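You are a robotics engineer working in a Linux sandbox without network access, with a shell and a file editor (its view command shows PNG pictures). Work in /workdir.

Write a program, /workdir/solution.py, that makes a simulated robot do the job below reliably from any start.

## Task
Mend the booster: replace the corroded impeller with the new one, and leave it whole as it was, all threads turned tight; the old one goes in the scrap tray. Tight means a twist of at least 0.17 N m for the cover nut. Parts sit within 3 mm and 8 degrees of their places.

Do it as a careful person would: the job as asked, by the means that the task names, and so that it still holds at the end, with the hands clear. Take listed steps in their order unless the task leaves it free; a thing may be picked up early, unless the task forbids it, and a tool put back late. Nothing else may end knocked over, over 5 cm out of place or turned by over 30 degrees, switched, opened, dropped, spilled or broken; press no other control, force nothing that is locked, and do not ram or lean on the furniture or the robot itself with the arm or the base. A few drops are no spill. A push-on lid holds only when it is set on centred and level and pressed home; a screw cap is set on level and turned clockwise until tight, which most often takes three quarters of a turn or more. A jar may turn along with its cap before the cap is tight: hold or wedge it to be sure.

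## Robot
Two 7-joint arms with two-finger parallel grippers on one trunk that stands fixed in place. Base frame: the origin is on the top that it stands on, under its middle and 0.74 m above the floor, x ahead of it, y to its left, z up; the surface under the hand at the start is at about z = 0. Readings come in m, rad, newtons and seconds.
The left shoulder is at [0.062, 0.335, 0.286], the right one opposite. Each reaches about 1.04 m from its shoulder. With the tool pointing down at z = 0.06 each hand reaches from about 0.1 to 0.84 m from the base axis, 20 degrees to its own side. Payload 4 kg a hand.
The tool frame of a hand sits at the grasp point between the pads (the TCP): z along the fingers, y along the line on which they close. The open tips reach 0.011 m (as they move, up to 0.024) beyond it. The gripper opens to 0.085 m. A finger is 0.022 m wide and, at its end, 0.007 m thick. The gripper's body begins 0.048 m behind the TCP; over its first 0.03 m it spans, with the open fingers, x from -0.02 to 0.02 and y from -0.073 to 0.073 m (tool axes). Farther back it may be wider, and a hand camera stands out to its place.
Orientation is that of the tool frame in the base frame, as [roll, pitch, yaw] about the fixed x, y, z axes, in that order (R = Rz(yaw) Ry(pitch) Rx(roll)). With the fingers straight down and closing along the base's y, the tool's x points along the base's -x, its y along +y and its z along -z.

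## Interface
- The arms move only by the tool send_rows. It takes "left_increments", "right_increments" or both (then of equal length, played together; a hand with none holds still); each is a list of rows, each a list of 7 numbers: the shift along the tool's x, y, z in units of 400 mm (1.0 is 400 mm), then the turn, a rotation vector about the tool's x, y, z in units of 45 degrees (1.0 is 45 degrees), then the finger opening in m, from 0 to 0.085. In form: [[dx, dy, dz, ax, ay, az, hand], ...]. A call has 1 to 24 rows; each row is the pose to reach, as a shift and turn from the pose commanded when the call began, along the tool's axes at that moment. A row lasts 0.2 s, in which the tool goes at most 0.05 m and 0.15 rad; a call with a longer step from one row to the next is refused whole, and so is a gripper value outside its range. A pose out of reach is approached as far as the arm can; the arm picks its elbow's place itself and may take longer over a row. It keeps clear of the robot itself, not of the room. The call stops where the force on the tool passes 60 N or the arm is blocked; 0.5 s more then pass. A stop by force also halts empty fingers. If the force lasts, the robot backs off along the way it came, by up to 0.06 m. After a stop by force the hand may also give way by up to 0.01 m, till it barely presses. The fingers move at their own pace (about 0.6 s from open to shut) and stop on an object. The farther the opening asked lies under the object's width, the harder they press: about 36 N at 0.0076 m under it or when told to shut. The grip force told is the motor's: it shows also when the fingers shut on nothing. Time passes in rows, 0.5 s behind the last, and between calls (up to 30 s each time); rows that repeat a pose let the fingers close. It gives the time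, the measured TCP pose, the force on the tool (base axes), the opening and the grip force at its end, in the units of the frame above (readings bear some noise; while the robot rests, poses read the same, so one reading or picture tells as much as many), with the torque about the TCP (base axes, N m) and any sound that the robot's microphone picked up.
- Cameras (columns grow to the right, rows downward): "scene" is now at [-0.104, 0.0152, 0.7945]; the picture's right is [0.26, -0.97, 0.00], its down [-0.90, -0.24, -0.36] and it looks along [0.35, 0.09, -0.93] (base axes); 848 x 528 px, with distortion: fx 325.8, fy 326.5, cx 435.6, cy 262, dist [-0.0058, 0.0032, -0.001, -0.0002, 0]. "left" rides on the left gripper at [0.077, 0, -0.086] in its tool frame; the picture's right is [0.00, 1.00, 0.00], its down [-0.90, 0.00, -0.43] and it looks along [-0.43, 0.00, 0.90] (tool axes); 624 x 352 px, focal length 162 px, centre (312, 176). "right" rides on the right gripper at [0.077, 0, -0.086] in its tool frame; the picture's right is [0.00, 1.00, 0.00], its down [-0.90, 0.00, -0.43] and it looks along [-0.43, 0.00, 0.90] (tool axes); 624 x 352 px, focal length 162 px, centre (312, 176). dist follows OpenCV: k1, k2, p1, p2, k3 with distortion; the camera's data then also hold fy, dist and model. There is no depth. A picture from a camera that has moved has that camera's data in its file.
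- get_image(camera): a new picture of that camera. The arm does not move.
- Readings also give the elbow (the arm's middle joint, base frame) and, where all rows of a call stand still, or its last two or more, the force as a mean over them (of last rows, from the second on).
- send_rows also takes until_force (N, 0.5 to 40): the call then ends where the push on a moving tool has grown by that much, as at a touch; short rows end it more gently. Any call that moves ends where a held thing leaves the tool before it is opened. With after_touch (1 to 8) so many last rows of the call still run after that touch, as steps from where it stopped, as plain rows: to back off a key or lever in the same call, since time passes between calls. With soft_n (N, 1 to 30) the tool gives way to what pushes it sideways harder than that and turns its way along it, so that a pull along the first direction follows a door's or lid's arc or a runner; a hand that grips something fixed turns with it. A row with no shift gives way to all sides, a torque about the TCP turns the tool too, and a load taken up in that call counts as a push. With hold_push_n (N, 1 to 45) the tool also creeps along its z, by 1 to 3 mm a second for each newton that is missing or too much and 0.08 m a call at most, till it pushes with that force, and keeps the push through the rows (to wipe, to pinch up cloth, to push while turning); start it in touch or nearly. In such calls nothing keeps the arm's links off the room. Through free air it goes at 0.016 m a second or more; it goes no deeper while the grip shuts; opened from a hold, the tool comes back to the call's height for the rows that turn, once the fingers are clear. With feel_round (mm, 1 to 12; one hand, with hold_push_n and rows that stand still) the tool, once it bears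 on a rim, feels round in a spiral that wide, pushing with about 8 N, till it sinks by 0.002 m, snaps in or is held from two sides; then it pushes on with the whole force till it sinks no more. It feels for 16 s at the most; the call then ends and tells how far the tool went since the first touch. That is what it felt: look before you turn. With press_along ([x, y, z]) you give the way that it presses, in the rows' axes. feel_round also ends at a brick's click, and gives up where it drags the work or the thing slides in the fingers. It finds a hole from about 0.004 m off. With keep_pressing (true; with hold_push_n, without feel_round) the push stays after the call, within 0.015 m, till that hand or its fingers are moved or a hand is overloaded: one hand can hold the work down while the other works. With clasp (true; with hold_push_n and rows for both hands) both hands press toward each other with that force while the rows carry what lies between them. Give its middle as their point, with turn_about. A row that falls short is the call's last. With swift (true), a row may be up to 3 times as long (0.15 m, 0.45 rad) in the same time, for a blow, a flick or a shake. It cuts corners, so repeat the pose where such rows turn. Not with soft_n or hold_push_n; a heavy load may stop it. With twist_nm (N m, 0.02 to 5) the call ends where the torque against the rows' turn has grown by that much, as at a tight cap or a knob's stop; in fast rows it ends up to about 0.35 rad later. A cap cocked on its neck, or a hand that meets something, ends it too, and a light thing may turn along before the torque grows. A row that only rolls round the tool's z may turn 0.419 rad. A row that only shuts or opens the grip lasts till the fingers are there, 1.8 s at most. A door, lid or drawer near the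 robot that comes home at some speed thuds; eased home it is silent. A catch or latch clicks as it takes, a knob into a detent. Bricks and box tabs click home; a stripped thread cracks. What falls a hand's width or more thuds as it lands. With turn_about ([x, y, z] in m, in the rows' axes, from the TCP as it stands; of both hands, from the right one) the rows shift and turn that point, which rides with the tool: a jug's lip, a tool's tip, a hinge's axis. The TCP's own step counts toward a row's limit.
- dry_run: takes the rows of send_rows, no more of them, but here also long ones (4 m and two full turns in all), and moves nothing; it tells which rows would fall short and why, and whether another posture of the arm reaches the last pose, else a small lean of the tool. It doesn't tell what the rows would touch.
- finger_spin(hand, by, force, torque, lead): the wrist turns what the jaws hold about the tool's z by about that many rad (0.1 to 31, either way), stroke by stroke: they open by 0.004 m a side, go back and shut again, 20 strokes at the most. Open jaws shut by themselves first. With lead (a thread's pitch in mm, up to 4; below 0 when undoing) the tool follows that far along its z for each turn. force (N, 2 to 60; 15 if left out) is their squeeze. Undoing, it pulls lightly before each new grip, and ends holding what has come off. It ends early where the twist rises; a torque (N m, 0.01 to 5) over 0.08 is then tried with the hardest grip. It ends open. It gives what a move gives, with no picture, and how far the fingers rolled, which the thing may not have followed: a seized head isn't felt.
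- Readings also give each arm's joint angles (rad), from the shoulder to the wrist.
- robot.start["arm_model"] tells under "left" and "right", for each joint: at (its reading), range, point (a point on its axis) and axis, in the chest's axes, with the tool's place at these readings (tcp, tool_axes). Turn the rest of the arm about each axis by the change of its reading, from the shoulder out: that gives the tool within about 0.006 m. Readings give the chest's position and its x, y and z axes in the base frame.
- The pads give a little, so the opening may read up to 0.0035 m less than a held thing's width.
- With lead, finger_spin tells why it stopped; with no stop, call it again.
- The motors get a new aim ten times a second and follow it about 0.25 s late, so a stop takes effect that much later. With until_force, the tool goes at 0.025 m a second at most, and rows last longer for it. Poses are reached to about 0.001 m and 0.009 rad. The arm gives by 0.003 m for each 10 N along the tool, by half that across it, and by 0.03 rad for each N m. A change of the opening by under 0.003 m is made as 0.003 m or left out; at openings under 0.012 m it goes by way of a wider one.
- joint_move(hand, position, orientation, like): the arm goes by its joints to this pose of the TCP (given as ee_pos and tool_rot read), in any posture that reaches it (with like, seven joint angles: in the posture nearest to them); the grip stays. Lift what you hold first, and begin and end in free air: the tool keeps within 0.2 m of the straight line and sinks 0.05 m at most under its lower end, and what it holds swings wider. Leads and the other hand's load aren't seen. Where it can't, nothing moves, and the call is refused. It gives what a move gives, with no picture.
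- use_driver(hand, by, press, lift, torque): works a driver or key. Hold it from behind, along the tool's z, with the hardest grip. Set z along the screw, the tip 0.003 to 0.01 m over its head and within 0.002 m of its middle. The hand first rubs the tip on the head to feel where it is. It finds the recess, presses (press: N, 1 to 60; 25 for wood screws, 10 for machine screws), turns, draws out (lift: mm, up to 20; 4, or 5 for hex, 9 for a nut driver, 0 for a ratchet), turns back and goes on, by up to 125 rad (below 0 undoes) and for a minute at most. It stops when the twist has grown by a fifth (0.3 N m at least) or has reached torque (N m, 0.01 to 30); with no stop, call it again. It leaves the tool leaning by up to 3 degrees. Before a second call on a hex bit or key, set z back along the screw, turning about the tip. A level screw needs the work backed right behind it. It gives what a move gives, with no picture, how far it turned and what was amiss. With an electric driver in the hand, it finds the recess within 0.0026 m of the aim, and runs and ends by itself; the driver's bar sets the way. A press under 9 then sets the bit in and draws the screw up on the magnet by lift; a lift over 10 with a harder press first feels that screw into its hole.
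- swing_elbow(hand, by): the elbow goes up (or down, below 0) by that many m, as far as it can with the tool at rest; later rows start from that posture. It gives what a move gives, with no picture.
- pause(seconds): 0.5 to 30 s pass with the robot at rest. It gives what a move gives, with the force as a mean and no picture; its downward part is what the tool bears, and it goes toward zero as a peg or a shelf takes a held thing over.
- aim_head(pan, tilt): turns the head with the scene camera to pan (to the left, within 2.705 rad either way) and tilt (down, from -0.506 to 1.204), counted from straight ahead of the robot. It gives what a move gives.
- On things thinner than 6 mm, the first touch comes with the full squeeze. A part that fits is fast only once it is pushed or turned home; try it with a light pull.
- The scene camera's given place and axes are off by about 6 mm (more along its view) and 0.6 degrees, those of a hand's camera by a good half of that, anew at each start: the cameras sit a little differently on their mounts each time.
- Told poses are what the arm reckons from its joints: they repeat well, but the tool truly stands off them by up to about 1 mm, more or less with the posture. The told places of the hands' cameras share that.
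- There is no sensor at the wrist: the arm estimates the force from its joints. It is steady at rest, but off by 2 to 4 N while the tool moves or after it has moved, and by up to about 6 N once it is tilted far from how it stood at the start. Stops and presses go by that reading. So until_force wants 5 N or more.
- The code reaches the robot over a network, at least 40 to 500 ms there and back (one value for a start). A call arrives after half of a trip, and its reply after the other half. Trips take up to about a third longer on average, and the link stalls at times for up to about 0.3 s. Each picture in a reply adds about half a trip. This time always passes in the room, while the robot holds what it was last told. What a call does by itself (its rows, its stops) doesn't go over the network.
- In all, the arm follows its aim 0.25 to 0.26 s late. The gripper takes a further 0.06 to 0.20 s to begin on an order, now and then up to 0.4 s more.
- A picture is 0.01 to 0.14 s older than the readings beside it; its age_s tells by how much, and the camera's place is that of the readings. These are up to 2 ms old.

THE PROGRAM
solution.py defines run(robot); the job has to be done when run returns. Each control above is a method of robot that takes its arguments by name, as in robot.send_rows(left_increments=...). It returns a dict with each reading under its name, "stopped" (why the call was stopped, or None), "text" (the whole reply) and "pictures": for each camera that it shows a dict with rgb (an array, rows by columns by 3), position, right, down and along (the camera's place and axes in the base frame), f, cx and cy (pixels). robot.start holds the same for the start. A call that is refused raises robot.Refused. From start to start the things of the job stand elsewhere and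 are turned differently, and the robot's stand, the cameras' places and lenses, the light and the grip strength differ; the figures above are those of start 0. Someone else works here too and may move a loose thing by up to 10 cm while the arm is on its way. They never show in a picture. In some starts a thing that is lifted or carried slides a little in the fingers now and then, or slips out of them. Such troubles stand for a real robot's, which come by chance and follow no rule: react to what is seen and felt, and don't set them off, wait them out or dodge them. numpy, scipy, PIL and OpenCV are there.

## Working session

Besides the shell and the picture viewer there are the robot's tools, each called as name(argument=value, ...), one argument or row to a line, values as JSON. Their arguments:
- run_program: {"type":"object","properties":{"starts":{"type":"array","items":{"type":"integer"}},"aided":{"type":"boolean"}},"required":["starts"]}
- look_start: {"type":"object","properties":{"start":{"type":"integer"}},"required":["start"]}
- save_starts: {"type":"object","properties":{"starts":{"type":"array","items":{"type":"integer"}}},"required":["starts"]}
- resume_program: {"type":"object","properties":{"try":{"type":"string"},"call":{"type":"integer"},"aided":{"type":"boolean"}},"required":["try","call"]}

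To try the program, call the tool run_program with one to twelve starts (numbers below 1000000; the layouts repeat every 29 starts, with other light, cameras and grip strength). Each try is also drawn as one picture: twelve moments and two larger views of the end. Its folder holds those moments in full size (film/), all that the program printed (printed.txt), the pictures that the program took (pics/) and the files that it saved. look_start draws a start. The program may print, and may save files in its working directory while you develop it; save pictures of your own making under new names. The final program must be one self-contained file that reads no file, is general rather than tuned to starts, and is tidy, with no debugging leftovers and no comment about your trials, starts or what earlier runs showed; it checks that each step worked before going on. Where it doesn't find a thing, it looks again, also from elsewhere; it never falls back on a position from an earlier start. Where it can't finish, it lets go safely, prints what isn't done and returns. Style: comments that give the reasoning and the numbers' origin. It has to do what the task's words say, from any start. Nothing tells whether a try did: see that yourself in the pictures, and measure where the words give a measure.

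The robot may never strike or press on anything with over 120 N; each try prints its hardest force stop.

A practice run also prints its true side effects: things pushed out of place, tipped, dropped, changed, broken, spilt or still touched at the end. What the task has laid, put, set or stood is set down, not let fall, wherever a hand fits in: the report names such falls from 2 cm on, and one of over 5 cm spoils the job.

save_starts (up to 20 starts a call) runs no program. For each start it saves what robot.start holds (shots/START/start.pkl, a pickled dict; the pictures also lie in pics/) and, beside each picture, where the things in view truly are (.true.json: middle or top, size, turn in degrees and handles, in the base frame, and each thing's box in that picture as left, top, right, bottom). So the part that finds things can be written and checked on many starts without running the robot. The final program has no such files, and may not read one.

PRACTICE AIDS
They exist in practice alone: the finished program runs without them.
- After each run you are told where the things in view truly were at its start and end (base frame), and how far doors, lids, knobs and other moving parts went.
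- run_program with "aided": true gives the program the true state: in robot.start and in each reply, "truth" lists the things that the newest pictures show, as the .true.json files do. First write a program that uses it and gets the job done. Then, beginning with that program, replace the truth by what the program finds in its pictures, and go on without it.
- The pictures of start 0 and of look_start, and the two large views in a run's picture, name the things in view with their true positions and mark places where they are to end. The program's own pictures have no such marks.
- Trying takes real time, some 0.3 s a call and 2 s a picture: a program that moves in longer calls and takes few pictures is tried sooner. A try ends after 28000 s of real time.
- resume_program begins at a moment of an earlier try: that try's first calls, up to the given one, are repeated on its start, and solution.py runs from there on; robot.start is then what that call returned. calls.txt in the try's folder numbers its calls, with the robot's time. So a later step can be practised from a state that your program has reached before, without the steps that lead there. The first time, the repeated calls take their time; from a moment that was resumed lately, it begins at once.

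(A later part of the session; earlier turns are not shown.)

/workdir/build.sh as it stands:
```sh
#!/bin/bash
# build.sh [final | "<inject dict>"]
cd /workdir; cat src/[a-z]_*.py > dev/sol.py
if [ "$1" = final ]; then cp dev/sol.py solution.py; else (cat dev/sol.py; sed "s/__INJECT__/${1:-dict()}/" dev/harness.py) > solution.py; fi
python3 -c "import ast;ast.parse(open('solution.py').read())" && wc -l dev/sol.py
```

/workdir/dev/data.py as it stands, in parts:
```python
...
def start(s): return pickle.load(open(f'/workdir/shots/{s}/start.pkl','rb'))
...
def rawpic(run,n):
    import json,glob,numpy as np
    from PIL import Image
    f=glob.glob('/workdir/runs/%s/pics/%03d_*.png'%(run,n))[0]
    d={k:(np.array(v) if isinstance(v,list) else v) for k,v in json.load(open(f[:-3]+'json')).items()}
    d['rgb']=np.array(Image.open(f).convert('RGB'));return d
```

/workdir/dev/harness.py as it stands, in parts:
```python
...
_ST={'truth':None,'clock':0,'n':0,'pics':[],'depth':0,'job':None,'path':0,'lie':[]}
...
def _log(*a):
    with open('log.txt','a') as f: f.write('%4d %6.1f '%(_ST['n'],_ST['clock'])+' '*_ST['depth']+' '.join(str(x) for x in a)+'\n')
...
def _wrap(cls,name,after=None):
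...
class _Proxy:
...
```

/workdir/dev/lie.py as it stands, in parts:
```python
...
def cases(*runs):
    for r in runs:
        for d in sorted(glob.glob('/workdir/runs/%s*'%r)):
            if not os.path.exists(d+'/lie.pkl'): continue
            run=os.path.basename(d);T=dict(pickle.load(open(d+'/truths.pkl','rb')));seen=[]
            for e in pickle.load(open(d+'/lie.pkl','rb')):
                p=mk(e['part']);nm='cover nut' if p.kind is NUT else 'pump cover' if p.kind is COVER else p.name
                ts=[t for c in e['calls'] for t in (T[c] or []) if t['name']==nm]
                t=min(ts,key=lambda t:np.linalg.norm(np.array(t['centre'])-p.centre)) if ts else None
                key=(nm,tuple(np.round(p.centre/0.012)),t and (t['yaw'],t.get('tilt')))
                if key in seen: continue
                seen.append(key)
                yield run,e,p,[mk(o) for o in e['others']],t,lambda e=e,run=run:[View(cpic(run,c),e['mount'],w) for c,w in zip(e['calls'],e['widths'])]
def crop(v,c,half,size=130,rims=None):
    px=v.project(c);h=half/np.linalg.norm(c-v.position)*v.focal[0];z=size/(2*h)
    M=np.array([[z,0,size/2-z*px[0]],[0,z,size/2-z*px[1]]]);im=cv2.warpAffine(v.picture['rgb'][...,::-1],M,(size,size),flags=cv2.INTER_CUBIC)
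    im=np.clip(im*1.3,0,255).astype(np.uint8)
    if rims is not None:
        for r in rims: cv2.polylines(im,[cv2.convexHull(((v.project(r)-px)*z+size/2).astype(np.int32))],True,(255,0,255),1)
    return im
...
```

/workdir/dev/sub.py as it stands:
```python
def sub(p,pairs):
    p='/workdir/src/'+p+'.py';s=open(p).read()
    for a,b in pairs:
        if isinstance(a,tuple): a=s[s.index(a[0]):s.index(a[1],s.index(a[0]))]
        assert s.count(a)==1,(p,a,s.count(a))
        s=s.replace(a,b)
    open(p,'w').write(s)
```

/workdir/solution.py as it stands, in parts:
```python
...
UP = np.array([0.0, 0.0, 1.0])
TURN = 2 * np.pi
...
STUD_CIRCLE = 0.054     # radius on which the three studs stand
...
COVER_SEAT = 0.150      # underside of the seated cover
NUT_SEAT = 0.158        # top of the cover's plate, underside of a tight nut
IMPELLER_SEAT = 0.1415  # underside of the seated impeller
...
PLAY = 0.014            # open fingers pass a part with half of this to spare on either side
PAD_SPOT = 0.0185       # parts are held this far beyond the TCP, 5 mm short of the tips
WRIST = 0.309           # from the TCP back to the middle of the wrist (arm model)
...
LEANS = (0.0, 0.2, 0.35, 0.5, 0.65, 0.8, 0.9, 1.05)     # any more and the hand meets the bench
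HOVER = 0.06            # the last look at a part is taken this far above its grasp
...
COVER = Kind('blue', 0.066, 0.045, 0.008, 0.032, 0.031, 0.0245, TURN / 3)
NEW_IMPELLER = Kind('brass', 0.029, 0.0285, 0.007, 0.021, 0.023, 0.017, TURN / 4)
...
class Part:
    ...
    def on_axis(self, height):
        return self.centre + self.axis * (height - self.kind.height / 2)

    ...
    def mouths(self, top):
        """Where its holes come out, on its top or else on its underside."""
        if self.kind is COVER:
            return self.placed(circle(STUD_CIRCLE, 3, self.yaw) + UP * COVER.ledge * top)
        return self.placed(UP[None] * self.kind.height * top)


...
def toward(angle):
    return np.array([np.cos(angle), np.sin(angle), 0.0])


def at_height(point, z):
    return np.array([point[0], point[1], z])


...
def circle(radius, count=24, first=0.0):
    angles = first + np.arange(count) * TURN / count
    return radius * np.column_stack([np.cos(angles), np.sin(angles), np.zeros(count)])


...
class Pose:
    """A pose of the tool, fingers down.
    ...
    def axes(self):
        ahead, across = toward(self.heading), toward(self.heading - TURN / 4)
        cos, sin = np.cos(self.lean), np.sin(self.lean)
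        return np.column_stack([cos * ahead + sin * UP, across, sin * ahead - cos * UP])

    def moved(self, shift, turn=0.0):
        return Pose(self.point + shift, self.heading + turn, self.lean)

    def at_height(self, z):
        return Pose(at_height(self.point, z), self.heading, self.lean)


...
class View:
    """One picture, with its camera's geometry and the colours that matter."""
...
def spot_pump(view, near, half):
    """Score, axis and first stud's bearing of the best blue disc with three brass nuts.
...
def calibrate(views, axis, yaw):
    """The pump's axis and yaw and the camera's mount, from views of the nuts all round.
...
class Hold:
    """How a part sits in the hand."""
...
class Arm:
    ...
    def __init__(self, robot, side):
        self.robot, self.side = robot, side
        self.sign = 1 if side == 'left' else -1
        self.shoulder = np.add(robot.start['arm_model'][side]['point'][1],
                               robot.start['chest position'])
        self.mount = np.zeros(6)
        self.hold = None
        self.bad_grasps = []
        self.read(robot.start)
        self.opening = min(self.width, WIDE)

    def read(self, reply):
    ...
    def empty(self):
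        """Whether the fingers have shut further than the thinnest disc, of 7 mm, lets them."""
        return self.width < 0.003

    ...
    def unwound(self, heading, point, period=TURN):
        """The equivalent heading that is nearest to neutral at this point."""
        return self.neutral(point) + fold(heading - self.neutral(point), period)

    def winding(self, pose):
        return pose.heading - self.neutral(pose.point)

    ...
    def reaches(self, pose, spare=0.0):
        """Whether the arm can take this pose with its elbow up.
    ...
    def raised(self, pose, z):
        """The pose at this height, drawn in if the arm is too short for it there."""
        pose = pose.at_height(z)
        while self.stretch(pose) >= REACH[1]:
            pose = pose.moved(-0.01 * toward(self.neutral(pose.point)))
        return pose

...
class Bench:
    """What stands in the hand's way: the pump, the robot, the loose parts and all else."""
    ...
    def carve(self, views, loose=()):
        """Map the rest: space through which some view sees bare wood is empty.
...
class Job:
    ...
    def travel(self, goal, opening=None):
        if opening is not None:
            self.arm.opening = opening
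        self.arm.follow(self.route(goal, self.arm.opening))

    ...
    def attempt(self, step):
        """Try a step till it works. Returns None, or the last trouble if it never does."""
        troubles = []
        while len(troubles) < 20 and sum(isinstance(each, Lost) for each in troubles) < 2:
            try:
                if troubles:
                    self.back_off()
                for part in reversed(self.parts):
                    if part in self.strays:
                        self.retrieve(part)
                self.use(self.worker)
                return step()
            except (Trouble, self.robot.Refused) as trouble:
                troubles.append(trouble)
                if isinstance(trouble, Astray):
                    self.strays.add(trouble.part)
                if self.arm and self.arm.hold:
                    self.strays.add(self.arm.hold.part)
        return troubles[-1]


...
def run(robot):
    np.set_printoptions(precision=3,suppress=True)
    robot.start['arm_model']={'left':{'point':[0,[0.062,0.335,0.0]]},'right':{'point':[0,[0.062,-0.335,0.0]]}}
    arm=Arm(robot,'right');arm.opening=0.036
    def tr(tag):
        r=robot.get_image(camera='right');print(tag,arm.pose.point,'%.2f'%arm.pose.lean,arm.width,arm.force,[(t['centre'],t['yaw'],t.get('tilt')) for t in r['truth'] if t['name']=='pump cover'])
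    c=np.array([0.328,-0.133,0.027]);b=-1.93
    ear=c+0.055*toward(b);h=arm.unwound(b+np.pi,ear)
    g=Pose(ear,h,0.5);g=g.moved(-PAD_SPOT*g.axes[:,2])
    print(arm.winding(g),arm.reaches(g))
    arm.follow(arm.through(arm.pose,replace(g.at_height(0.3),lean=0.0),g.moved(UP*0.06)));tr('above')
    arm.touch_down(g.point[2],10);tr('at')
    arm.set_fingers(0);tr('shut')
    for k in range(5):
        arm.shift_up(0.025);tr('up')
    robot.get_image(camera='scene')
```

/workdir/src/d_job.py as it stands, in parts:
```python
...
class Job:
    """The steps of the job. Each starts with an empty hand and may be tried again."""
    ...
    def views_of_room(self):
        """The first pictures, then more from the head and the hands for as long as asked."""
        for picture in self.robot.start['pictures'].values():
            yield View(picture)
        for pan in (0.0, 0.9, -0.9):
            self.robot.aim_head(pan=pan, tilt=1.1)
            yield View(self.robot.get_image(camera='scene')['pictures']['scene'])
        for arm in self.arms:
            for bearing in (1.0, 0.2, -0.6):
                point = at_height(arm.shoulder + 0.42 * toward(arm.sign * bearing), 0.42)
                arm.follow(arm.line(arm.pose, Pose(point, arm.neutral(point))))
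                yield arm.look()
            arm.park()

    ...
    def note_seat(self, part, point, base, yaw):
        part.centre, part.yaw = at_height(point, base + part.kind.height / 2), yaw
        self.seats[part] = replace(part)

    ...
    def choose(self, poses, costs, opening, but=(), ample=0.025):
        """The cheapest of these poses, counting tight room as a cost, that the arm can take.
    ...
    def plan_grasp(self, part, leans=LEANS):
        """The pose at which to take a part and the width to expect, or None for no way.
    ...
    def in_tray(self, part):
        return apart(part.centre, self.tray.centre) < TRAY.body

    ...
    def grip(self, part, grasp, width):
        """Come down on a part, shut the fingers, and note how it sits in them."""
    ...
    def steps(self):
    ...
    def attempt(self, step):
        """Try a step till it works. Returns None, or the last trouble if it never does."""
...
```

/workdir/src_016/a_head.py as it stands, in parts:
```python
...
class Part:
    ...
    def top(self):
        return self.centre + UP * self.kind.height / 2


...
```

```bash
cd /workdir && sed -i 's/g=Pose(ear,h,0.5)/g=Pose(ear,h,0.0)/' solution.py
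```

```text
(no output)
```

resume_program(
  try="038_start207",
  call=281,
  aided=true,
)

```text
start 207: the program ran to its end; ended at 597 s after 17 calls; force stops 0; side effects: booster cover is still touched; picture: runs/043_start207/film.png
truly, at the start (base frame, m): new impeller middle [0.245, -0.198, 0.012], turned 1.0 degrees; pump cover middle [0.239, -0.03, 0.166], turned -90.0 degrees; cover nut middle [0.277, -0.077, 0.167], turned -90.0 degrees; cover nut middle [0.277, 0.017, 0.167], turned -90.0 degrees; cover nut middle [0.196, -0.03, 0.167], turned -90.0 degrees; booster scrap top [0.256, 0.113, 0.004], turned -175.0 degrees; leaflet middle [0.511, 0.146, 0.133], turned -77.0 degrees; thumb nut middle [0.396, -0.342, 0.008], turned -90.0 degrees; thumb nut middle [0.339, -0.342, 0.008], turned -90.0 degrees; scrap tray middle [0.256, 0.113, 0.014], turned -175.0 degrees; thumb nut middle [0.282, -0.342, 0.008], turned -90.0 degrees; thumb nut middle [0.225, -0.342, 0.008], turned -90.0 degrees; white slat middle [0.415, -0.485, 0.033], turned -90.0 degrees; green slat middle [0.373, -0.485, 0.033], turned -90.0 degrees; white slat middle [0.331, -0.485, 0.033], turned -90.0 degrees
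truly, at the end (base frame, m): new impeller middle [0.25, -0.03, 0.153], turned 1.0 degrees; pump cover middle [0.305, -0.146, 0.101], turned 38.0 degrees; cover nut middle [0.449, -0.15, 0.009], turned -28.0 degrees; cover nut middle [0.331, -0.209, 0.009], turned -3.0 degrees; corroded impeller middle [0.258, 0.111, 0.016], turned -114.0 degrees; booster scrap top [0.256, 0.113, 0.004], turned -175.0 degrees; thumb nut middle [0.282, -0.342, 0.008], turned -90.0 degrees; thumb nut middle [0.339, -0.342, 0.008], turned -90.0 degrees; thumb nut middle [0.225, -0.342, 0.008], turned -90.0 degrees; thumb nut middle [0.396, -0.342, 0.008], turned -90.0 degrees; white slat middle [0.289, -0.485, 0.033], turned -90.0 degrees; white slat middle [0.331, -0.485, 0.033], turned -90.0 degrees; green slat middle [0.247, -0.485, 0.033], turned -90.0 degrees; green slat middle [0.373, -0.485, 0.033], turned -90.0 degrees; slat board middle [0.31, -0.485, 0.009], turned -90.0 degrees; scrap tray middle [0.256, 0.113, 0.014], turned -175.0 degrees
0.6637875312696329 True
above [ 0.308 -0.185  0.105] -0.00 0.0363 [ 0.9 -0.8 -2.4] [([0.321, -0.124, 0.016], 40.0, 180)]
at [ 0.309 -0.184  0.045] 0.00 0.0363 [ 1.4 -0.1 -2. ] [([0.321, -0.124, 0.016], 40.0, 180)]
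shut [ 0.309 -0.185  0.045] 0.00 0.0231 [ 2.   0.1 -1.7] [([0.321, -0.124, 0.016], 40.0, 180)]
up [ 0.308 -0.185  0.071] -0.01 0.0224 [-1.1 -0.1 -6.4] [([0.311, -0.132, 0.018], 44.0, 156)]
up [ 0.309 -0.185  0.095] -0.01 0.0221 [ 0.  -2.9 -6. ] [([0.306, -0.144, 0.028], 39.0, 136)]
up [ 0.309 -0.185  0.121] -0.00 0.0221 [ 0.6 -1.1 -5.5] [([0.305, -0.146, 0.052], 38.0, 133)]
up [ 0.308 -0.185  0.145] -0.01 0.0221 [-0.4 -1.5 -4.8] [([0.305, -0.146, 0.077], 38.0, 133)]
up [ 0.309 -0.185  0.17 ] -0.01 0.0221 [-0.1 -1.8 -6.4] [([0.305, -0.146, 0.102], 38.0, 133)]
```

```bash
cd /workdir && cp -r src dev/src_038 && cat dev/sub.py && cat > dev/e1.py <<'E'
import sys;sys.path.insert(0,'/workdir/dev')
from sub import sub
sub('a_head',[
("COVER_SEAT = 0.150 ","EAR = 0.024             # width of the cover's round ears, through which they pass\nCOVER_SEAT = 0.150 "),
("solids += [(ear + circle(0.012), 0, step) for ear in circle(STUD_CIRCLE, 3, self.yaw)]",
 "solids += [(ear + circle(EAR / 2), 0, step) for ear in circle(STUD_CIRCLE, 3, self.yaw)]"),
])
sub('c_arm',[
("    width: float        # between the pads\n","    width: float        # between the pads\n    dangles: bool = False   # whether it may swing round the pads, up to 0.06 m aside\n"),
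("""        It keeps its lean, which may be what keeps it clear, as far up as the wrist allows.
""","""        It keeps its lean, which may be what keeps it clear, as far up as the wrist allows,
        and then rights itself about its own middle, which draws the fingers back.
"""),
("""        return [turn, self.raised(replace(pose, lean=0.0), z)]
""","""        middle = pose.point - WRIST / 2 * pose.axes[:, 2]
        return [turn, self.raised(Pose(middle, pose.heading), z)]
"""),
("np.column_stack([load, np.zeros(len(load))])","np.insert(load, 3, 0.06 * hold.dangles, axis=1)"),
])
sub('d_job',[
(("            cost = 0.002 * abs(arm.winding(pose)) + 0.01 * (not arm.reaches(pose, 0.012))","    def in_tray(self, part):"),
'''            cost = 0.012 * (lean > 0) + 0.025 * (lean ** 2 + left ** 2 * (part is not self.old))
            cost += 0.1 * askew + 0.015 * (kind is COVER and heading != headings[0])
            if self.in_tray(part):      # fingers that close along its wall do not drag it
                cost += abs((part.centre - self.tray.centre) @ pose.axes[:, 1])
            poses.append(pose)
            costs.append(cost)
        return self.best_grasp(part, poses, costs, width)

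    def plan_ear_grasp(self):
        """The same for a cover whose knob is underneath: by an ear that is off the bench."""
        cover, poses, costs = self.cover, [], []
        for ear in (cover.mouths(True) + cover.mouths(False)) / 2:
            inward = (cover.on_axis(COVER.ledge / 2) - ear) / STUD_CIRCLE
            across = np.cross(cover.axis, inward)
            for lean, sign, side in product(LEANS, (1, -1), (1, -1)):
                heading = np.arctan2(across[1], across[0]) + side * TURN / 4
                pose = Pose(ear, self.arm.unwound(heading, ear), sign * lean)
                # The fingers keep off the plate if they point toward it rather than away.
                along = inward @ pose.axes[:, 2]
                if along > -0.1 and abs(across[2]) < 0.5 and ear[2] > cover.base + 0.015:
                    poses.append(pose.moved(-(PAD_SPOT + 0.001) * pose.axes[:, 2]))
                    costs.append(0.1 * abs(across[2]) - 0.03 * min(along, 0.5))
        return self.best_grasp(cover, poses, costs, EAR)

    def best_grasp(self, part, poses, costs, width):
        """Choose with regard to the arm's comfort, and shun grasps that have just failed."""
        arm = self.arm
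        for k, pose in enumerate(poses):
            costs[k] += 0.002 * abs(arm.winding(pose)) + 0.01 * (not arm.reaches(pose, 0.012))
            costs[k] += 0.05 * sum(np.linalg.norm(bad.point - pose.point) < 0.02
                                   and abs(bad.axes[:, 1] @ pose.axes[:, 1]) > 0.9
                                   for bad in arm.bad_grasps)
        but = [part, self.tray] if self.in_tray(part) else [part]
        grasp = self.choose(poses, costs, width + PLAY + 0.006, but)
        return grasp and (grasp, width)

'''),
("""                plan = found and self.plan_grasp(part)
""","""                plan = found and (self.plan_grasp(part)
                                  or part is self.cover and self.plan_ear_grasp())
"""),
("""            self.grip(part, grasp, width)
            if part is self.old and""","""            self.grip(part, grasp, width)
            if width == EAR:
                self.let_dangle(part)
            if part is self.old and"""),
("""    def stands_well(self, part):""",'''    def let_dangle(self, cover):
        """Reckon with the cover as hanging in line with the fingers.

        It droops till the pads' friction holds it, some 0.75 rad off plumb. Leaning the hand
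        to set it down then swings it past plumb, so that it lies down with the knob on top.
        """
        arm = self.arm
        inward = cover.centre - arm.pose.point - PAD_SPOT * arm.axes[:, 2]
        side = np.sign(np.cross(inward, cover.axis) @ arm.axes[:, 1])
        arm.hold = Hold(cover, UP * (PAD_SPOT + STUD_CIRCLE), (1 + side) * TURN / 4,
                        side * TURN / 4, EAR, dangles=True)

    def stands_well(self, part):'''),
("if not part.kind.width - 0.007 < arm.width","if not min(width, part.kind.width) - 0.007 < arm.width"),
("slack = 0.012 if abs(arm.width - hold.width) < 0.007 else 0.06","slack = 0.06 if hold.dangles or abs(arm.width - hold.width) > 0.007 else 0.012"),
("        if touched and arm.pose.point[2] < pose.point[2] + slack:","        # One that dangles gives way too softly to be felt, and rests on its rim by now.\n        if (touched or hold.dangles) and arm.pose.point[2] < pose.point[2] + slack:"),
])
E
python3 dev/e1.py && grep -n "def plan_grasp" -A32 src/d_job.py | tail -22
cat > dev/resume_tail.py <<'E'


# ---- resumed state
for _n in ('plan_ear_grasp','let_dangle'): _wrap(Job,_n)
def run(robot):
    import json,glob
    from PIL import Image
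    _ST['Refused']=robot.Refused
    robot.start['arm_model']={'left':{'point':[0,[0.062,0.335,0.0]]},'right':{'point':[0,[0.062,-0.335,0.0]]}}
    robot.start.setdefault('pictures',{}).setdefault('scene',{'position':[0.1,0,0]})
    S=_pk.loads(_STATE)
    job=Job(_Proxy(robot));job.worker=job.arm=arm=job.arms[1];_ST['job']=job
    job.axis,arm.mount,job.pipes=S['axis'],S['mount'],0.0
    job.bench=b=Bench(job.axis,0.0,[a.shoulder for a in job.arms],job.parts)
    b.empty=np.unpackbits(S['empty'])[:b.empty.size].reshape(b.empty.shape).astype(bool)
    yaw=arm.unwound(S['yaw']+TURN/2,job.axis,TURN/3)+TURN/2
    for nut,stud in zip(job.nuts,circle(STUD_CIRCLE,3,yaw)): job.note_seat(nut,job.axis+stud,NUT_SEAT,0.0)
    job.note_seat(job.cover,job.axis,COVER_SEAT,yaw);job.note_seat(job.old,job.axis,IMPELLER_SEAT,0.0);job.seats[job.new]=replace(job.old,kind=NEW_IMPELLER)
    job.tray.centre,job.new.centre=np.array(S['tray']),np.array(S['new']);b.carve([],[job.tray,job.new])
    for part,c in zip(job.parts,S['now']):
        if c is not None: part.centre=np.array(c)
    job.strays.add(job.parts[S['stray']])
    try:
        for name,step in list(job.steps())[S['first']:S['last']]:
            t=job.attempt(step);print(name,t)
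            if t: break
    except Exception:
        _log(_tb.format_exc());print(_tb.format_exc()[-600:])
    _pk.dump(_ST['pics'],open('truths.pkl','wb'));_pk.dump(_ST['lie'],open('lie.pkl','wb'));print('clock',_ST['clock'])
E
cat > dev/mkres.py <<'E'
from lie import *
import base64,zlib,subprocess
C={'207':dict(run='038_start207',near=(0.25,-0.03),over=12,cal=(16,20,23,27),more=(32,35,39,43,46),tray=(0.256,0.113,0.014),new=(0.245,-0.198,0.0115),
    now=[(0.36,-0.158,0.009),(0.449,-0.15,0.009),(0.331,-0.209,0.009),(0.3,-0.1,0.0155),(0.258,0.111,0.0155),(0.25,-0.03,0.153),None],stray=3,first=7,last=8),
   '209':dict(run='038_start209',near=(0.2,-0.08),over=13,cal=(17,21,24,28),more=(33,37,40,44),tray=(0.21,0.12,0.014),new=(0.003,-0.126,0.0115),
    now=[(0.358,-0.301,0.009),(0.478,-0.261,0.009),(0.146,-0.08,0.009),None,None,None,None],stray=2,first=3,last=4)}[sys.argv[1]]
V=lambda n:View(rawpic(C['run'],n),np.zeros(6),0.085)
sc,ax,yaw=spot_pump(V(C['over']),np.array([*C['near'],0]),0.08)
axis,yaw,mount,mis=calibrate([V(n) for n in C['cal']],ax,yaw)
b=Bench(axis,0.0,[np.array([.062,.335,.286]),np.array([.062,-.335,.286])],[])
b.carve([View(rawpic(C['run'],n),mount,0.085) for n in (C['over'],*C['cal'],*C['more'])])
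S=dict(C,axis=axis,yaw=yaw,mount=mount,empty=np.packbits(b.empty))
pickle.dump(S,open('/workdir/dev/state_%s.pkl'%sys.argv[1],'wb'))
subprocess.run(['/workdir/build.sh']+sys.argv[2:])
open('/workdir/solution.py','a').write(open('/workdir/dev/resume_tail.py').read()+'import base64,zlib\n_STATE=zlib.decompress(base64.b64decode(%r))\n'%base64.b64encode(zlib.compress(pickle.dumps(S))))
E
./build.sh && cd dev && python3 mkres.py 207
```

```text
def sub(p,pairs):
    p='/workdir/src/'+p+'.py';s=open(p).read()
    for a,b in pairs:
        if isinstance(a,tuple): a=s[s.index(a[0]):s.index(a[1],s.index(a[0]))]
        assert s.count(a)==1,(p,a,s.count(a))
        s=s.replace(a,b)
    open(p,'w').write(s)
289-            headings = part.yaw + TURN / 2 + np.arange(3) * TURN / 3
290-        else:
291-            headings = np.arctan2(part.axis[1], part.axis[0]) + np.arange(24) * TURN / 24
292-        for lean, sign, heading in product(leans, (1, -1), headings):
293-            pose = grasp_pose(part, arm.unwound(heading, part.centre), sign * lean, by_disc)
294-            askew, left = abs(part.axis @ pose.axes[:, 1]), slant(part, pose)
295-            if kind is not NUT and not by_disc and (askew > 0.35 or abs(left) > 0.7):
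296-                continue
297-            cost = 0.012 * (lean > 0) + 0.025 * (lean ** 2 + left ** 2 * (part is not self.old))
298-            cost += 0.1 * askew + 0.015 * (kind is COVER and heading != headings[0])
299-            if self.in_tray(part):      # fingers that close along its wall do not drag it
300-                cost += abs((part.centre - self.tray.centre) @ pose.axes[:, 1])
301-            poses.append(pose)
302-            costs.append(cost)
303-        return self.best_grasp(part, poses, costs, width)
304-
305-    def plan_ear_grasp(self):
306-        """The same for a cover whose knob is underneath: by an ear that is off the bench."""
307-        cover, poses, costs = self.cover, [], []
308-        for ear in (cover.mouths(True) + cover.mouths(False)) / 2:
309-            inward = (cover.on_axis(COVER.ledge / 2) - ear) / STUD_CIRCLE
310-            across = np.cross(cover.axis, inward)
1633 dev/sol.py
1633 dev/sol.py
```

resume_program(
  try="038_start207",
  call=281,
  aided=true,
)

```text
start 207: the program ran to its end; ended at 760 s after 93 calls; force stops 0; side effects: none; picture: runs/044_start207/film.png
truly, at the start (base frame, m): new impeller middle [0.245, -0.198, 0.012], turned 1.0 degrees; pump cover middle [0.239, -0.03, 0.166], turned -90.0 degrees; cover nut middle [0.277, -0.077, 0.167], turned -90.0 degrees; cover nut middle [0.277, 0.017, 0.167], turned -90.0 degrees; cover nut middle [0.196, -0.03, 0.167], turned -90.0 degrees; booster scrap top [0.256, 0.113, 0.004], turned -175.0 degrees; leaflet middle [0.511, 0.146, 0.133], turned -77.0 degrees; thumb nut middle [0.396, -0.342, 0.008], turned -90.0 degrees; thumb nut middle [0.339, -0.342, 0.008], turned -90.0 degrees; scrap tray middle [0.256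, 0.113, 0.014], turned -175.0 degrees; thumb nut middle [0.282, -0.342, 0.008], turned -90.0 degrees; thumb nut middle [0.225, -0.342, 0.008], turned -90.0 degrees; white slat middle [0.415, -0.485, 0.033], turned -90.0 degrees; green slat middle [0.373, -0.485, 0.033], turned -90.0 degrees; white slat middle [0.331, -0.485, 0.033], turned -90.0 degrees
truly, at the end (base frame, m): new impeller middle [0.25, -0.03, 0.153], turned 1.0 degrees; pump cover middle [0.255, -0.02, 0.166], turned 149.0 degrees; cover nut middle [0.449, -0.15, 0.009], turned -28.0 degrees; cover nut middle [0.331, -0.209, 0.009], turned -3.0 degrees; cover nut middle [0.36, -0.158, 0.009], turned -65.0 degrees; corroded impeller middle [0.258, 0.111, 0.016], turned -114.0 degrees; booster scrap top [0.256, 0.113, 0.004], turned -175.0 degrees; scrap tray middle [0.256, 0.113, 0.014], turned -175.0 degrees; leaflet middle [0.511, 0.146, 0.133], turned -77.0 degrees; thumb nut middle [0.225, -0.342, 0.008], turned -90.0 degrees; thumb nut middle [0.282, -0.342, 0.008], turned -90.0 degrees; thumb nut middle [0.339, -0.342, 0.008], turned -90.0 degrees; thumb nut middle [0.396, -0.342, 0.008], turned -90.0 degrees
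fit the cover None
clock 760.3
```

```bash
cd /workdir && grep -v " pic \|dry " runs/044_start207/log.txt | sed 's/ Q \[.*//' | cut -c1-190 | sed -n '14,62p'
```

```text
  25  615.4    go r 3 [ 0.363  -0.1575  0.1076] h-0.550 F [0.6, -1.2, -4.4] Tz 0.08 w 0.0848 0.0 q7 -0.77 el 0.655 
  29  620.1    go r 13 [ 0.3312 -0.1785  0.1079] h-1.451 F [1.2, -1.6, -1.2] Tz -0.12 w 0.0848 0.0 q7 -1.316 el 0.6822 
  31  620.1    fit_lie 4 (<cover [ 0.3283 -0.1328  0.0155] 26.2 axis [-0. -0. -1.]>,0.788) base 0.0000 TRUE d=[ 14.2 -17.   -0.5] yaw 40.0 tilt 180 16.1s
  31  620.1   < study (<cover [ 0.3283 -0.1328  0.0155] 26.2 axis [-0. -0. -1.]>,0.788) 
  31  620.1  < search True 
  31  620.1  > plan_grasp <cover [ 0.3283 -0.1328  0.0155] 146.2 axis [-0. -0. -1.]>
  31  620.1  > plan_ear_grasp
  32  620.1  < plan_ear_grasp (([ 0.388 -0.122  0.045] h0.18 l-0.35),0.024) 
  33  642.7  go r 21 [ 0.3883 -0.1219  0.228 ] h0.175 F [0.7, -2.0, -2.9] Tz -0.07 w 0.0446 0.1 q7 -0.417 el 0.6501 
  34  643.9  go r 3 [ 0.3878 -0.1226  0.1043] h0.175 F [-0.1, 0.0, -3.3] Tz -0.01 w 0.0446 0.1 q7 -0.438 el 0.6071 
  34  643.9  > grip <cover [ 0.3283 -0.1328  0.0155] 146.2 axis [-0. -0. -1.]> ([ 0.388 -0.122  0.045] h0.18 l-0.35) 0.024
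  35  644.7   go r 1 [ 0.3881 -0.1226  0.1046] h0.175 F [0.6, -0.2, -3.4] Tz -0.1 w 0.0446 0.1 q7 -0.431 el 0.6079 
  36  648.3   go r 15 [ 0.3875 -0.1229  0.0452] h0.175 F [1.5, -0.1, -1.9] Tz 0.24 w 0.0446 0.0 q7 -0.433 el 0.5778 {'until_force': 10}
  37  649.5   go r 1 [ 0.3877 -0.1228  0.0456] h0.177 F [0.2, -1.7, -2.5] Tz 0.08 w 0.0224 43.6 q7 -0.433 el 0.5791 
  37  649.5  > let_dangle <cover [ 0.3283 -0.1328  0.0155] 146.2 axis [-0. -0. -1.]>
  37  649.5  > put_aside
  37  649.5   > set_down .. ..
  39  656.0    go r 21 [ 0.4287 -0.1024  0.38  ] h-0.342 F [0.9, -1.1, -6.3] Tz 0.01 w 0.0221 43.6 q7 -0.958 el 0.6881 
  40  660.8    go r 21 [ 0.4491 -0.2108  0.2333] h-1.239 F [-1.3, -0.9, -4.7] Tz 0.17 w 0.0221 43.8 q7 -2.52 el 0.6149 
  41  662.0    go r 3 [ 0.4505 -0.2115  0.1591] h-1.247 F [-1.4, -1.0, -5.2] Tz 0.07 w 0.0221 44.1 q7 -2.651 el 0.5732 
  42  666.6    go r 24 [ 0.4501 -0.2112  0.0883] h-1.246 F [-0.9, -1.4, -5.4] Tz 0.07 w 0.0221 43.6 q7 -2.763 el 0.5241 {'until_force': 6} stopped in row 20 (right hand): the force on the to
  43  667.6    go r 1 [ 0.4503 -0.2112  0.0891] h-1.247 F [-1.7, -1.7, -2.7] Tz 0.14 w 0.0356 0.1 q7 -2.761 el 0.525 
  44  668.9    go r 3 [ 0.4499 -0.2114  0.1489] h-1.247 F [-2.9, 0.0, -3.5] Tz 0.08 w 0.0356 0.1 q7 -2.667 el 0.5669 
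  44  668.9   < set_down True 
  44  668.9  > fell_back <cover [ 0.4703 -0.2711  0.0155] 108.6>
  44  668.9  < fell_back False 
  44  668.9  > search <cover [ 0.4703 -0.2711  0.0155] 108.6>
  45  670.3   go r 1 [ 0.45   -0.2114  0.1485] h-1.247 F [-2.6, -0.1, -3.5] Tz 0.08 w 0.0851 0.0 q7 -2.667 el 0.5669 
  47  675.3   go r 21 [ 0.4536 -0.2206  0.3407] h-0.227 F [0.7, -1.4, -2.1] Tz 0.01 w 0.0851 0.1 q7 -0.541 el 0.694 
  48  676.9   go r 5 [ 0.4708 -0.2705  0.3391] h0.159 F [-0.6, -0.4, -2.1] Tz -0.26 w 0.0851 0.0 q7 -0.037 el 0.6929 
  52  681.3   go r 7 [ 0.4196 -0.358   0.341 ] h-0.070 F [1.5, -1.2, -3.0] Tz -0.24 w 0.0851 0.0 q7 -0.005 el 0.703 
  56  685.8   go r 7 [ 0.5207 -0.358   0.3402] h-0.052 F [-2.1, -0.1, -2.6] Tz -0.17 w 0.0851 0.1 q7 -0.038 el 0.6789 
  58  685.8   > study <cover [ 0.4703 -0.2711  0.0155] 108.6> <cover [ 0.4741 -0.2586  0.0155] 0.0>
  60  693.1    go r 21 [ 0.4318 -0.2104  0.3394] h2.285 F [0.8, -1.4, -2.3] Tz -0.25 w 0.0851 0.1 q7 1.721 el 0.6979 
  61  695.1    go r 7 [ 0.4447 -0.225   0.1073] h2.282 F [-0.6, -0.5, -3.1] Tz -0.18 w 0.0851 0.0 q7 1.19 el 0.6529 
  65  700.6    go r 17 [ 0.5023 -0.2245  0.1075] h0.879 F [0.2, -2.1, -3.4] Tz -0.13 w 0.0851 0.0 q7 0.372 el 0.6041 
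  69  706.9    go r 21 [ 0.4978 -0.2965  0.1081] h-1.010 F [1.7, -0.3, -2.5] Tz -0.16 w 0.0851 0.0 q7 -0.712 el 0.622 
  73  711.1    go r 10 [ 0.4811 -0.3023  0.1073] h-1.424 F [0.0, -0.4, -1.6] Tz -0.07 w 0.0851 0.1 q7 -0.939 el 0.6409 
  75  711.1    fit_lie 4 (<cover [ 0.473  -0.2539  0.0155] -5.5 axis [-0.  0.  1.]>,0.904) base 0.0000 TRUE d=[-0.4 -0.8 -0.5] yaw 85.0 tilt 0 22.1s
  75  711.1   < study (<cover [ 0.473  -0.2539  0.0155] -5.5 axis [-0.  0.  1.]>,0.904) 
  75  711.1  < search True 
  75  711.1  > plan_grasp <cover [ 0.473  -0.2539  0.0155] 114.5 axis [-0.  0.  1.]>
  76  711.1  < plan_grasp (([ 0.473 -0.254  0.043] h0.26 l0.00),0.032) 
  76  711.1 > fit <cover [ 0.473  -0.2539  0.0155] 114.5>
  76  711.1  > pick <cover [ 0.473  -0.2539  0.0155] 114.5>
  76  711.1   > plan_grasp <cover [ 0.473  -0.2539  0.0155] 114.5> (0.000,0.200,0.350,0.500,0.650,0.800,0.900,1.050)
  77  711.1   < plan_grasp (([ 0.473 -0.254  0.043] h-1.14 l0.00),0.032) 
  78  737.3   go r 8 [ 0.4728 -0.2537  0.1032] h-1.138 F [-0.1, 0.1, -3.9] Tz 0.09 w 0.0564 0.0 q7 -1.105 el 0.6459 
  80  737.3   > spot_again <cover [ 0.473  -0.2539  0.0155] 114.5> ..
```

View /workdir/runs/044_start207/film.png

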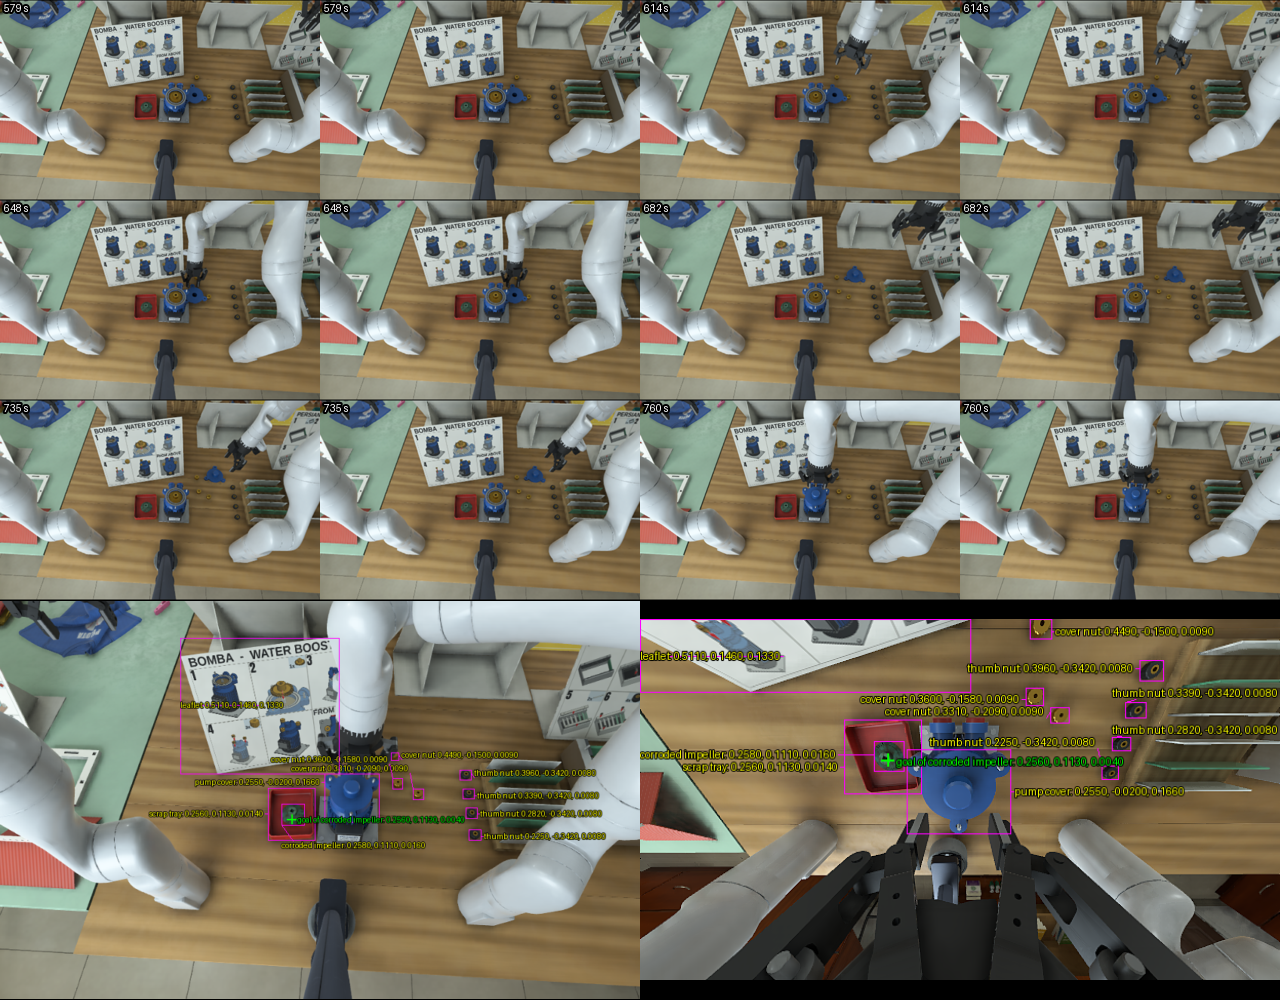

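```bash
cd /workdir/dev && python3 mkres.py 209
```

```text
1633 dev/sol.py
```

resume_program(
  try="038_start209",
  call=619,
  aided=true,
)

```text
start 209: the program ran to its end; ended at 3508 s after 1500 calls; force stops 0; side effects: none; picture: runs/045_start209/film.png
truly, at the start (base frame, m): new impeller middle [0.003, -0.126, 0.012], turned 123.0 degrees; pump cover middle [0.189, -0.08, 0.166], turned -90.0 degrees; cover nut middle [0.227, -0.127, 0.167], turned -90.0 degrees; cover nut middle [0.227, -0.033, 0.167], turned -90.0 degrees; cover nut middle [0.146, -0.08, 0.167], turned -90.0 degrees; booster scrap top [0.21, 0.12, 0.004], turned -90.0 degrees; leaflet middle [0.396, 0.036, 0.133], turned -94.0 degrees; thumb nut middle [0.346, -0.392, 0.008], turned -90.0 degrees; leaflet middle [0.781, 0.195, 0.133], turned 90.0 degrees; thumb nut middle [0.289, -0.392, 0.008], turned -90.0 degrees; thumb nut middle [0.232, -0.392, 0.008], turned -90.0 degrees; green slat middle [0.323, -0.535, 0.033], turned -90.0 degrees; thumb nut middle [0.175, -0.392, 0.008], turned -90.0 degrees; white slat middle [0.365, -0.535, 0.033], turned -90.0 degrees; white slat middle [0.281, -0.535, 0.033], turned -90.0 degrees; white slat middle [0.239, -0.535, 0.033], turned -90.0 degrees
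truly, at the end (base frame, m): new impeller middle [0.003, -0.126, 0.012], turned 123.0 degrees; pump cover middle [0.189, -0.08, 0.166], turned -90.0 degrees; cover nut middle [0.358, -0.301, 0.009], turned -140.0 degrees; cover nut middle [0.478, -0.261, 0.009], turned 131.0 degrees; cover nut middle [0.116, 0.321, 0.012], turned 100.0 degrees; booster scrap top [0.21, 0.12, 0.004], turned -90.0 degrees; scrap tray middle [0.21, 0.12, 0.014], turned -90.0 degrees; roof middle [0.085, 0.64, 0.041], turned 0.0 degrees; white slat middle [0.365, -0.535, 0.033], turned -90.0 degrees; leaflet middle [0.396, 0.036, 0.133], turned -94.0 degrees; green slat middle [0.323, -0.535, 0.033], turned -90.0 degrees; white slat middle [0.281, -0.535, 0.033], turned -90.0 degrees; thumb nut middle [0.346, -0.392, 0.008], turned -90.0 degrees; thumb nut middle [0.289, -0.392, 0.008], turned -90.0 degrees; white slat middle [0.239, -0.535, 0.033], turned -90.0 degrees; thumb nut middle [0.232, -0.392, 0.008], turned -90.0 degrees
61 se was out of reach; 148 se was out of reach; 224 se was out of reach; 300 se was out of reach; 376 se was out of reach; 452 se was out of reach; 529 se was out of reach; 605 se was out of reach; 682 se was out of reach; 757 se was out of reach; 834 se was out of reach; 911 se was out of reach; 987 se was out of reach; 1064 se was out of reach; 1119 se was out of reach; 1195 se was out of reach; 1272 se was out of reach; 1348 se was out of reach; 1424 se was out of reach; 1500 se was out of reach; take the third nut off a pose was out of reach
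clock 3508.0
```

```bash
cd /workdir && grep -v " pic " runs/045_start209/log.txt | awk '$1<=66' | cut -c1-330 | sed 's/ F \[[^]]*\] Tz [-0-9.]*//' | tail -42
```

```text
   7 1111.3   go r 7 [ 0.1965 -0.1664  0.3402] h0.895 w 0.0853 0.0 q7 0.243 el 0.6919  Q [0.22, -0.26, -0.46, 1.94, -0.12, 1.44, 0.24]
  11 1116.5   go r 7 [ 0.2453 -0.0793  0.3404] h0.949 w 0.0853 0.1 q7 -0.002 el 0.7068  Q [0.3, 0.03, -0.65, 1.73, 0.02, 1.39, -0.0]
  15 1121.4   go r 7 [0.1957 0.0061 0.3397] h1.192 w 0.0853 0.0 q7 -0.136 el 0.6992  Q [0.54, 0.2, -0.78, 1.6, 0.13, 1.41, -0.14]
  19 1126.9   go r 11 [ 0.2983 -0.2539  0.3404] h0.326 w 0.0853 0.1 q7 0.089 el 0.7021  Q [-0.02, -0.14, -0.26, 1.88, -0.04, 1.4, 0.09]
  21 1126.9   > study <third nut [ 0.146 -0.08   0.009] 0.0> <third nut [0.1155 0.3199 0.009 ] 0.0>
  22 1126.9    dry right hand would fall short: row 14, 15, 16, 17, 18, 19 (row 14: the arm would meet the robot's body; short by 0.012 m and 1.134 rad; no clear posture reaches the last pose from here)
  24 1135.3    go r 21 [0.152  0.2931 0.1401] h-0.613 w 0.0853 0.1 q7 -1.991 el 0.5589  Q [1.14, 0.87, -0.35, 1.14, 0.04, 1.06, -1.99]
  25 1136.2    go r 1 [0.1518 0.2949 0.1018] h-0.611 w 0.0853 0.0 q7 -1.984 el 0.5441  Q [1.15, 0.92, -0.34, 1.18, 0.04, 0.98, -1.98]
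  27 1136.2   < study (<third nut [0.1155 0.3199 0.009 ] 0.0>,0.000) 
  29 1142.9   go r 20 [ 0.4022 -0.0786  0.3395] h0.649 w 0.0853 0.3 q7 -0.23 el 0.6789  Q [0.09, 0.37, -0.8, 1.41, 0.26, 1.47, -0.23]
  31 1142.9   > study <third nut [ 0.146 -0.08   0.009] 0.0> <third nut [0.1355 0.2959 0.039 ] 0.0>
  33 1151.1    go r 21 [0.0136 0.1652 0.3789] h-3.124 w 0.0853 0.1 q7 1.037 el 0.6111  Q [1.15, 0.7, -1.25, 1.01, 0.68, 1.81, 1.04]
  34 1153.8    go r 10 [0.0096 0.2406 0.2487] h-2.726 w 0.0853 0.0 q7 1.122 el 0.5749  Q [1.46, 0.82, -0.98, 1.27, 1.13, 1.59, 1.12]
  37 1153.8    dry right hand would fall short: row 9, 10, 11, 12 (row 9: the arm would meet the other arm; short by 0.02 m and 0.122 rad; another posture of the arm reaches the last pose)
  39 1160.7    go r 20 [0.1727 0.2758 0.2865] h2.651 w 0.0853 0.1 q7 0.99 el 0.542  Q [0.92, 0.93, -1.1, 0.84, 0.59, 1.56, 0.99]
  42 1160.7    dry right hand would fall short: row 10, 11 (row 10: the arm would meet the other arm; short by 0.008 m and 0.017 rad; no clear posture reaches the last pose from here)
  43 1160.7    dry right hand would fall short: row 14, 15, 16, 17, 18 (row 14: joint 6, 7 at its end (1 is at the shoulder); short by 0.002 m and 0.908 rad; another posture of the arm reaches the last pose)
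  44 1160.7    dry right hand would fall short: row 14, 15, 16, 17 (row 14: joint 6, 7 at its end (1 is at the shoulder); short by 0.002 m and 1.047 rad; another posture of the arm reaches the last pose)
  45 1160.7    dry right hand would fall short: row 14, 15, 16, 17 (row 14: joint 6, 7 at its end (1 is at the shoulder); short by 0.002 m and 0.908 rad; another posture of the arm reaches the last pose)
  47 1168.5    go r 21 [0.2114 0.264  0.2863] h0.255 w 0.0853 0.1 q7 -1.248 el 0.5669  Q [1.14, 0.85, -0.57, 0.72, 0.42, 1.66, -1.25]
  48 1171.1    go r 9 [0.1791 0.2897 0.131 ] h-0.147 w 0.0853 0.3 q7 -1.593 el 0.5109  Q [1.04, 1.02, -0.57, 0.94, 0.24, 1.29, -1.59]
  50 1171.1    fit_lie 3 (<third nut [0.1183 0.321  0.0113] 48.9 axis [-0.42 -0.42  0.81]>,0.352) base 0.0000 TRUE d=[ 2.3  0.  -0.7] yaw 100.0 tilt 90 3.5s
  50 1171.1   < study (<third nut [0.1183 0.321  0.0113] 48.9 axis [-0.42 -0.42  0.81]>,0.352) 
  52 1180.6   go r 18 [0.3002 0.093  0.3397] h1.067 w 0.0853 0.1 q7 -0.314 el 0.6449  Q [0.58, 0.56, -0.88, 1.18, 0.42, 1.58, -0.31]
  56 1187.2   go r 16 [ 0.3993 -0.4264  0.3377] h-0.264 w 0.0853 0.1 q7 -0.023 el 0.7039  Q [-0.59, 0.12, -0.35, 1.64, 0.04, 1.39, -0.02]
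  58 1187.2  < search True 
  58 1187.2  > plan_grasp <third nut [0.1183 0.321  0.0113] 48.9 axis [-0.42 -0.42  0.81]>
  59 1187.2  < plan_grasp (([0.125 0.317 0.032] h-0.27 l-0.50),0.025) 
  60 1195.5  go r 21 [0.1356 0.2553 0.3762] h-0.264 w 0.0452 0.0 q7 -1.862 el 0.574  Q [1.0, 0.83, -0.91, 0.63, 0.28, 1.76, -1.86]
  61 1196.9  go r 8 [0.1205 0.2734 0.3379] h-0.272 w 0.0452 0.1 q7 -1.848 el 0.5571  Q [0.93, 0.88, -0.94, 0.75, 0.19, 1.6, -1.85]
  61 1196.9  !! retrieve Trouble a pose was out of reach
  61 1196.9 > back_off
  62 1198.0  go r 1 [0.1206 0.2734 0.3377] h-0.272 w 0.0592 0.0 q7 -1.848 el 0.5571  Q [0.93, 0.88, -0.94, 0.76, 0.2, 1.6, -1.85]
  62 1198.0  > park
  63 1203.1   go r 21 [ 0.3799 -0.3935  0.4256] h-0.285 w 0.0592 0.1 q7 -0.103 el 0.7061  Q [-0.52, 0.04, -0.34, 1.44, 0.02, 1.66, -0.1]
  64 1204.0   go r 1 [ 0.3917 -0.4344  0.4258] h-0.295 w 0.0592 0.1 q7 -0.014 el 0.705  Q [-0.57, 0.1, -0.29, 1.38, 0.02, 1.67, -0.01]
  65 1205.9   go r 0 [ 0.3917 -0.4347  0.4257] h-0.295 w 0.0592 0.1 q7 0.017 el 0.7051 {'jm': 1} Q [-0.32, 0.08, -0.0, 1.39, -0.0, 1.67, 0.02]
  65 1205.9 > retrieve <third nut [0.1183 0.321  0.0113] 48.9 axis [-0.42 -0.42  0.81]>
  65 1205.9  > fell_back <third nut [0.1183 0.321  0.0113] 48.9 axis [-0.42 -0.42  0.81]>
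  65 1205.9  < fell_back False 
  65 1205.9  > search <third nut [0.1183 0.321  0.0113] 48.9 axis [-0.42 -0.42  0.81]>
  66 1207.2   go r 1 [ 0.3917 -0.4348  0.4257] h-0.295 w 0.0853 0.2 q7 0.017 el 0.7051  Q [-0.32, 0.08, -0.0, 1.39, -0.0, 1.67, 0.02]
```

```bash
cd /workdir && cat > dev/e2.py <<'E'
import sys;sys.path.insert(0,'/workdir/dev')
from sub import sub
sub('a_head',[("@dataclass(frozen=True)\nclass Pose:","@dataclass(frozen=True, eq=False)\nclass Pose:")])
sub('c_arm',[
("self.bad_grasps = []","self.bad_grasps = set()     # those tried since the last one that worked"),
('''        """The pose at this height, drawn in if the arm is too short for it there."""
        pose = pose.at_height(z)
''','''        """The pose at this height, drawn in if the arm is too short for it there.

        A leaning hand backs away as it rises, more steeply than it leans, so that it keeps
        to the free space over its own body.
        """
        back = 0.7 * (z - pose.point[2]) * np.sin(pose.lean)
        pose = pose.moved(-back * toward(pose.heading)).at_height(z)
'''),
("""        It keeps its lean, which may be what keeps it clear, as far up as the wrist allows,
        and then rights itself about its own middle, which draws the fingers back.
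""","""        It keeps its lean, which may be what keeps it clear, as far up as the wrist allows.
"""),
("""        middle = pose.point - WRIST / 2 * pose.axes[:, 2]
        return [turn, self.raised(Pose(middle, pose.heading), z)]
""","""        return [turn, self.raised(replace(turn, lean=0.0), z)]
"""),
])
sub('d_job',[
("arm.bad_grasps.append(grasp)","arm.bad_grasps.add(grasp)"),
("""            grasp, width = plan
            self.travel(grasp.moved(UP * HOVER), width + PLAY + 0.006)""","""            grasp, width = plan
            arm.bad_grasps.add(grasp)
            self.travel(grasp.moved(UP * HOVER), width + PLAY + 0.006)"""),
])
E
python3 dev/e2.py && ./build.sh && cd dev && python3 mkres.py 209 && sed -i 's/len(troubles) < 20/len(troubles) < 4/' ../solution.py
```

```text
1637 dev/sol.py
1637 dev/sol.py
```

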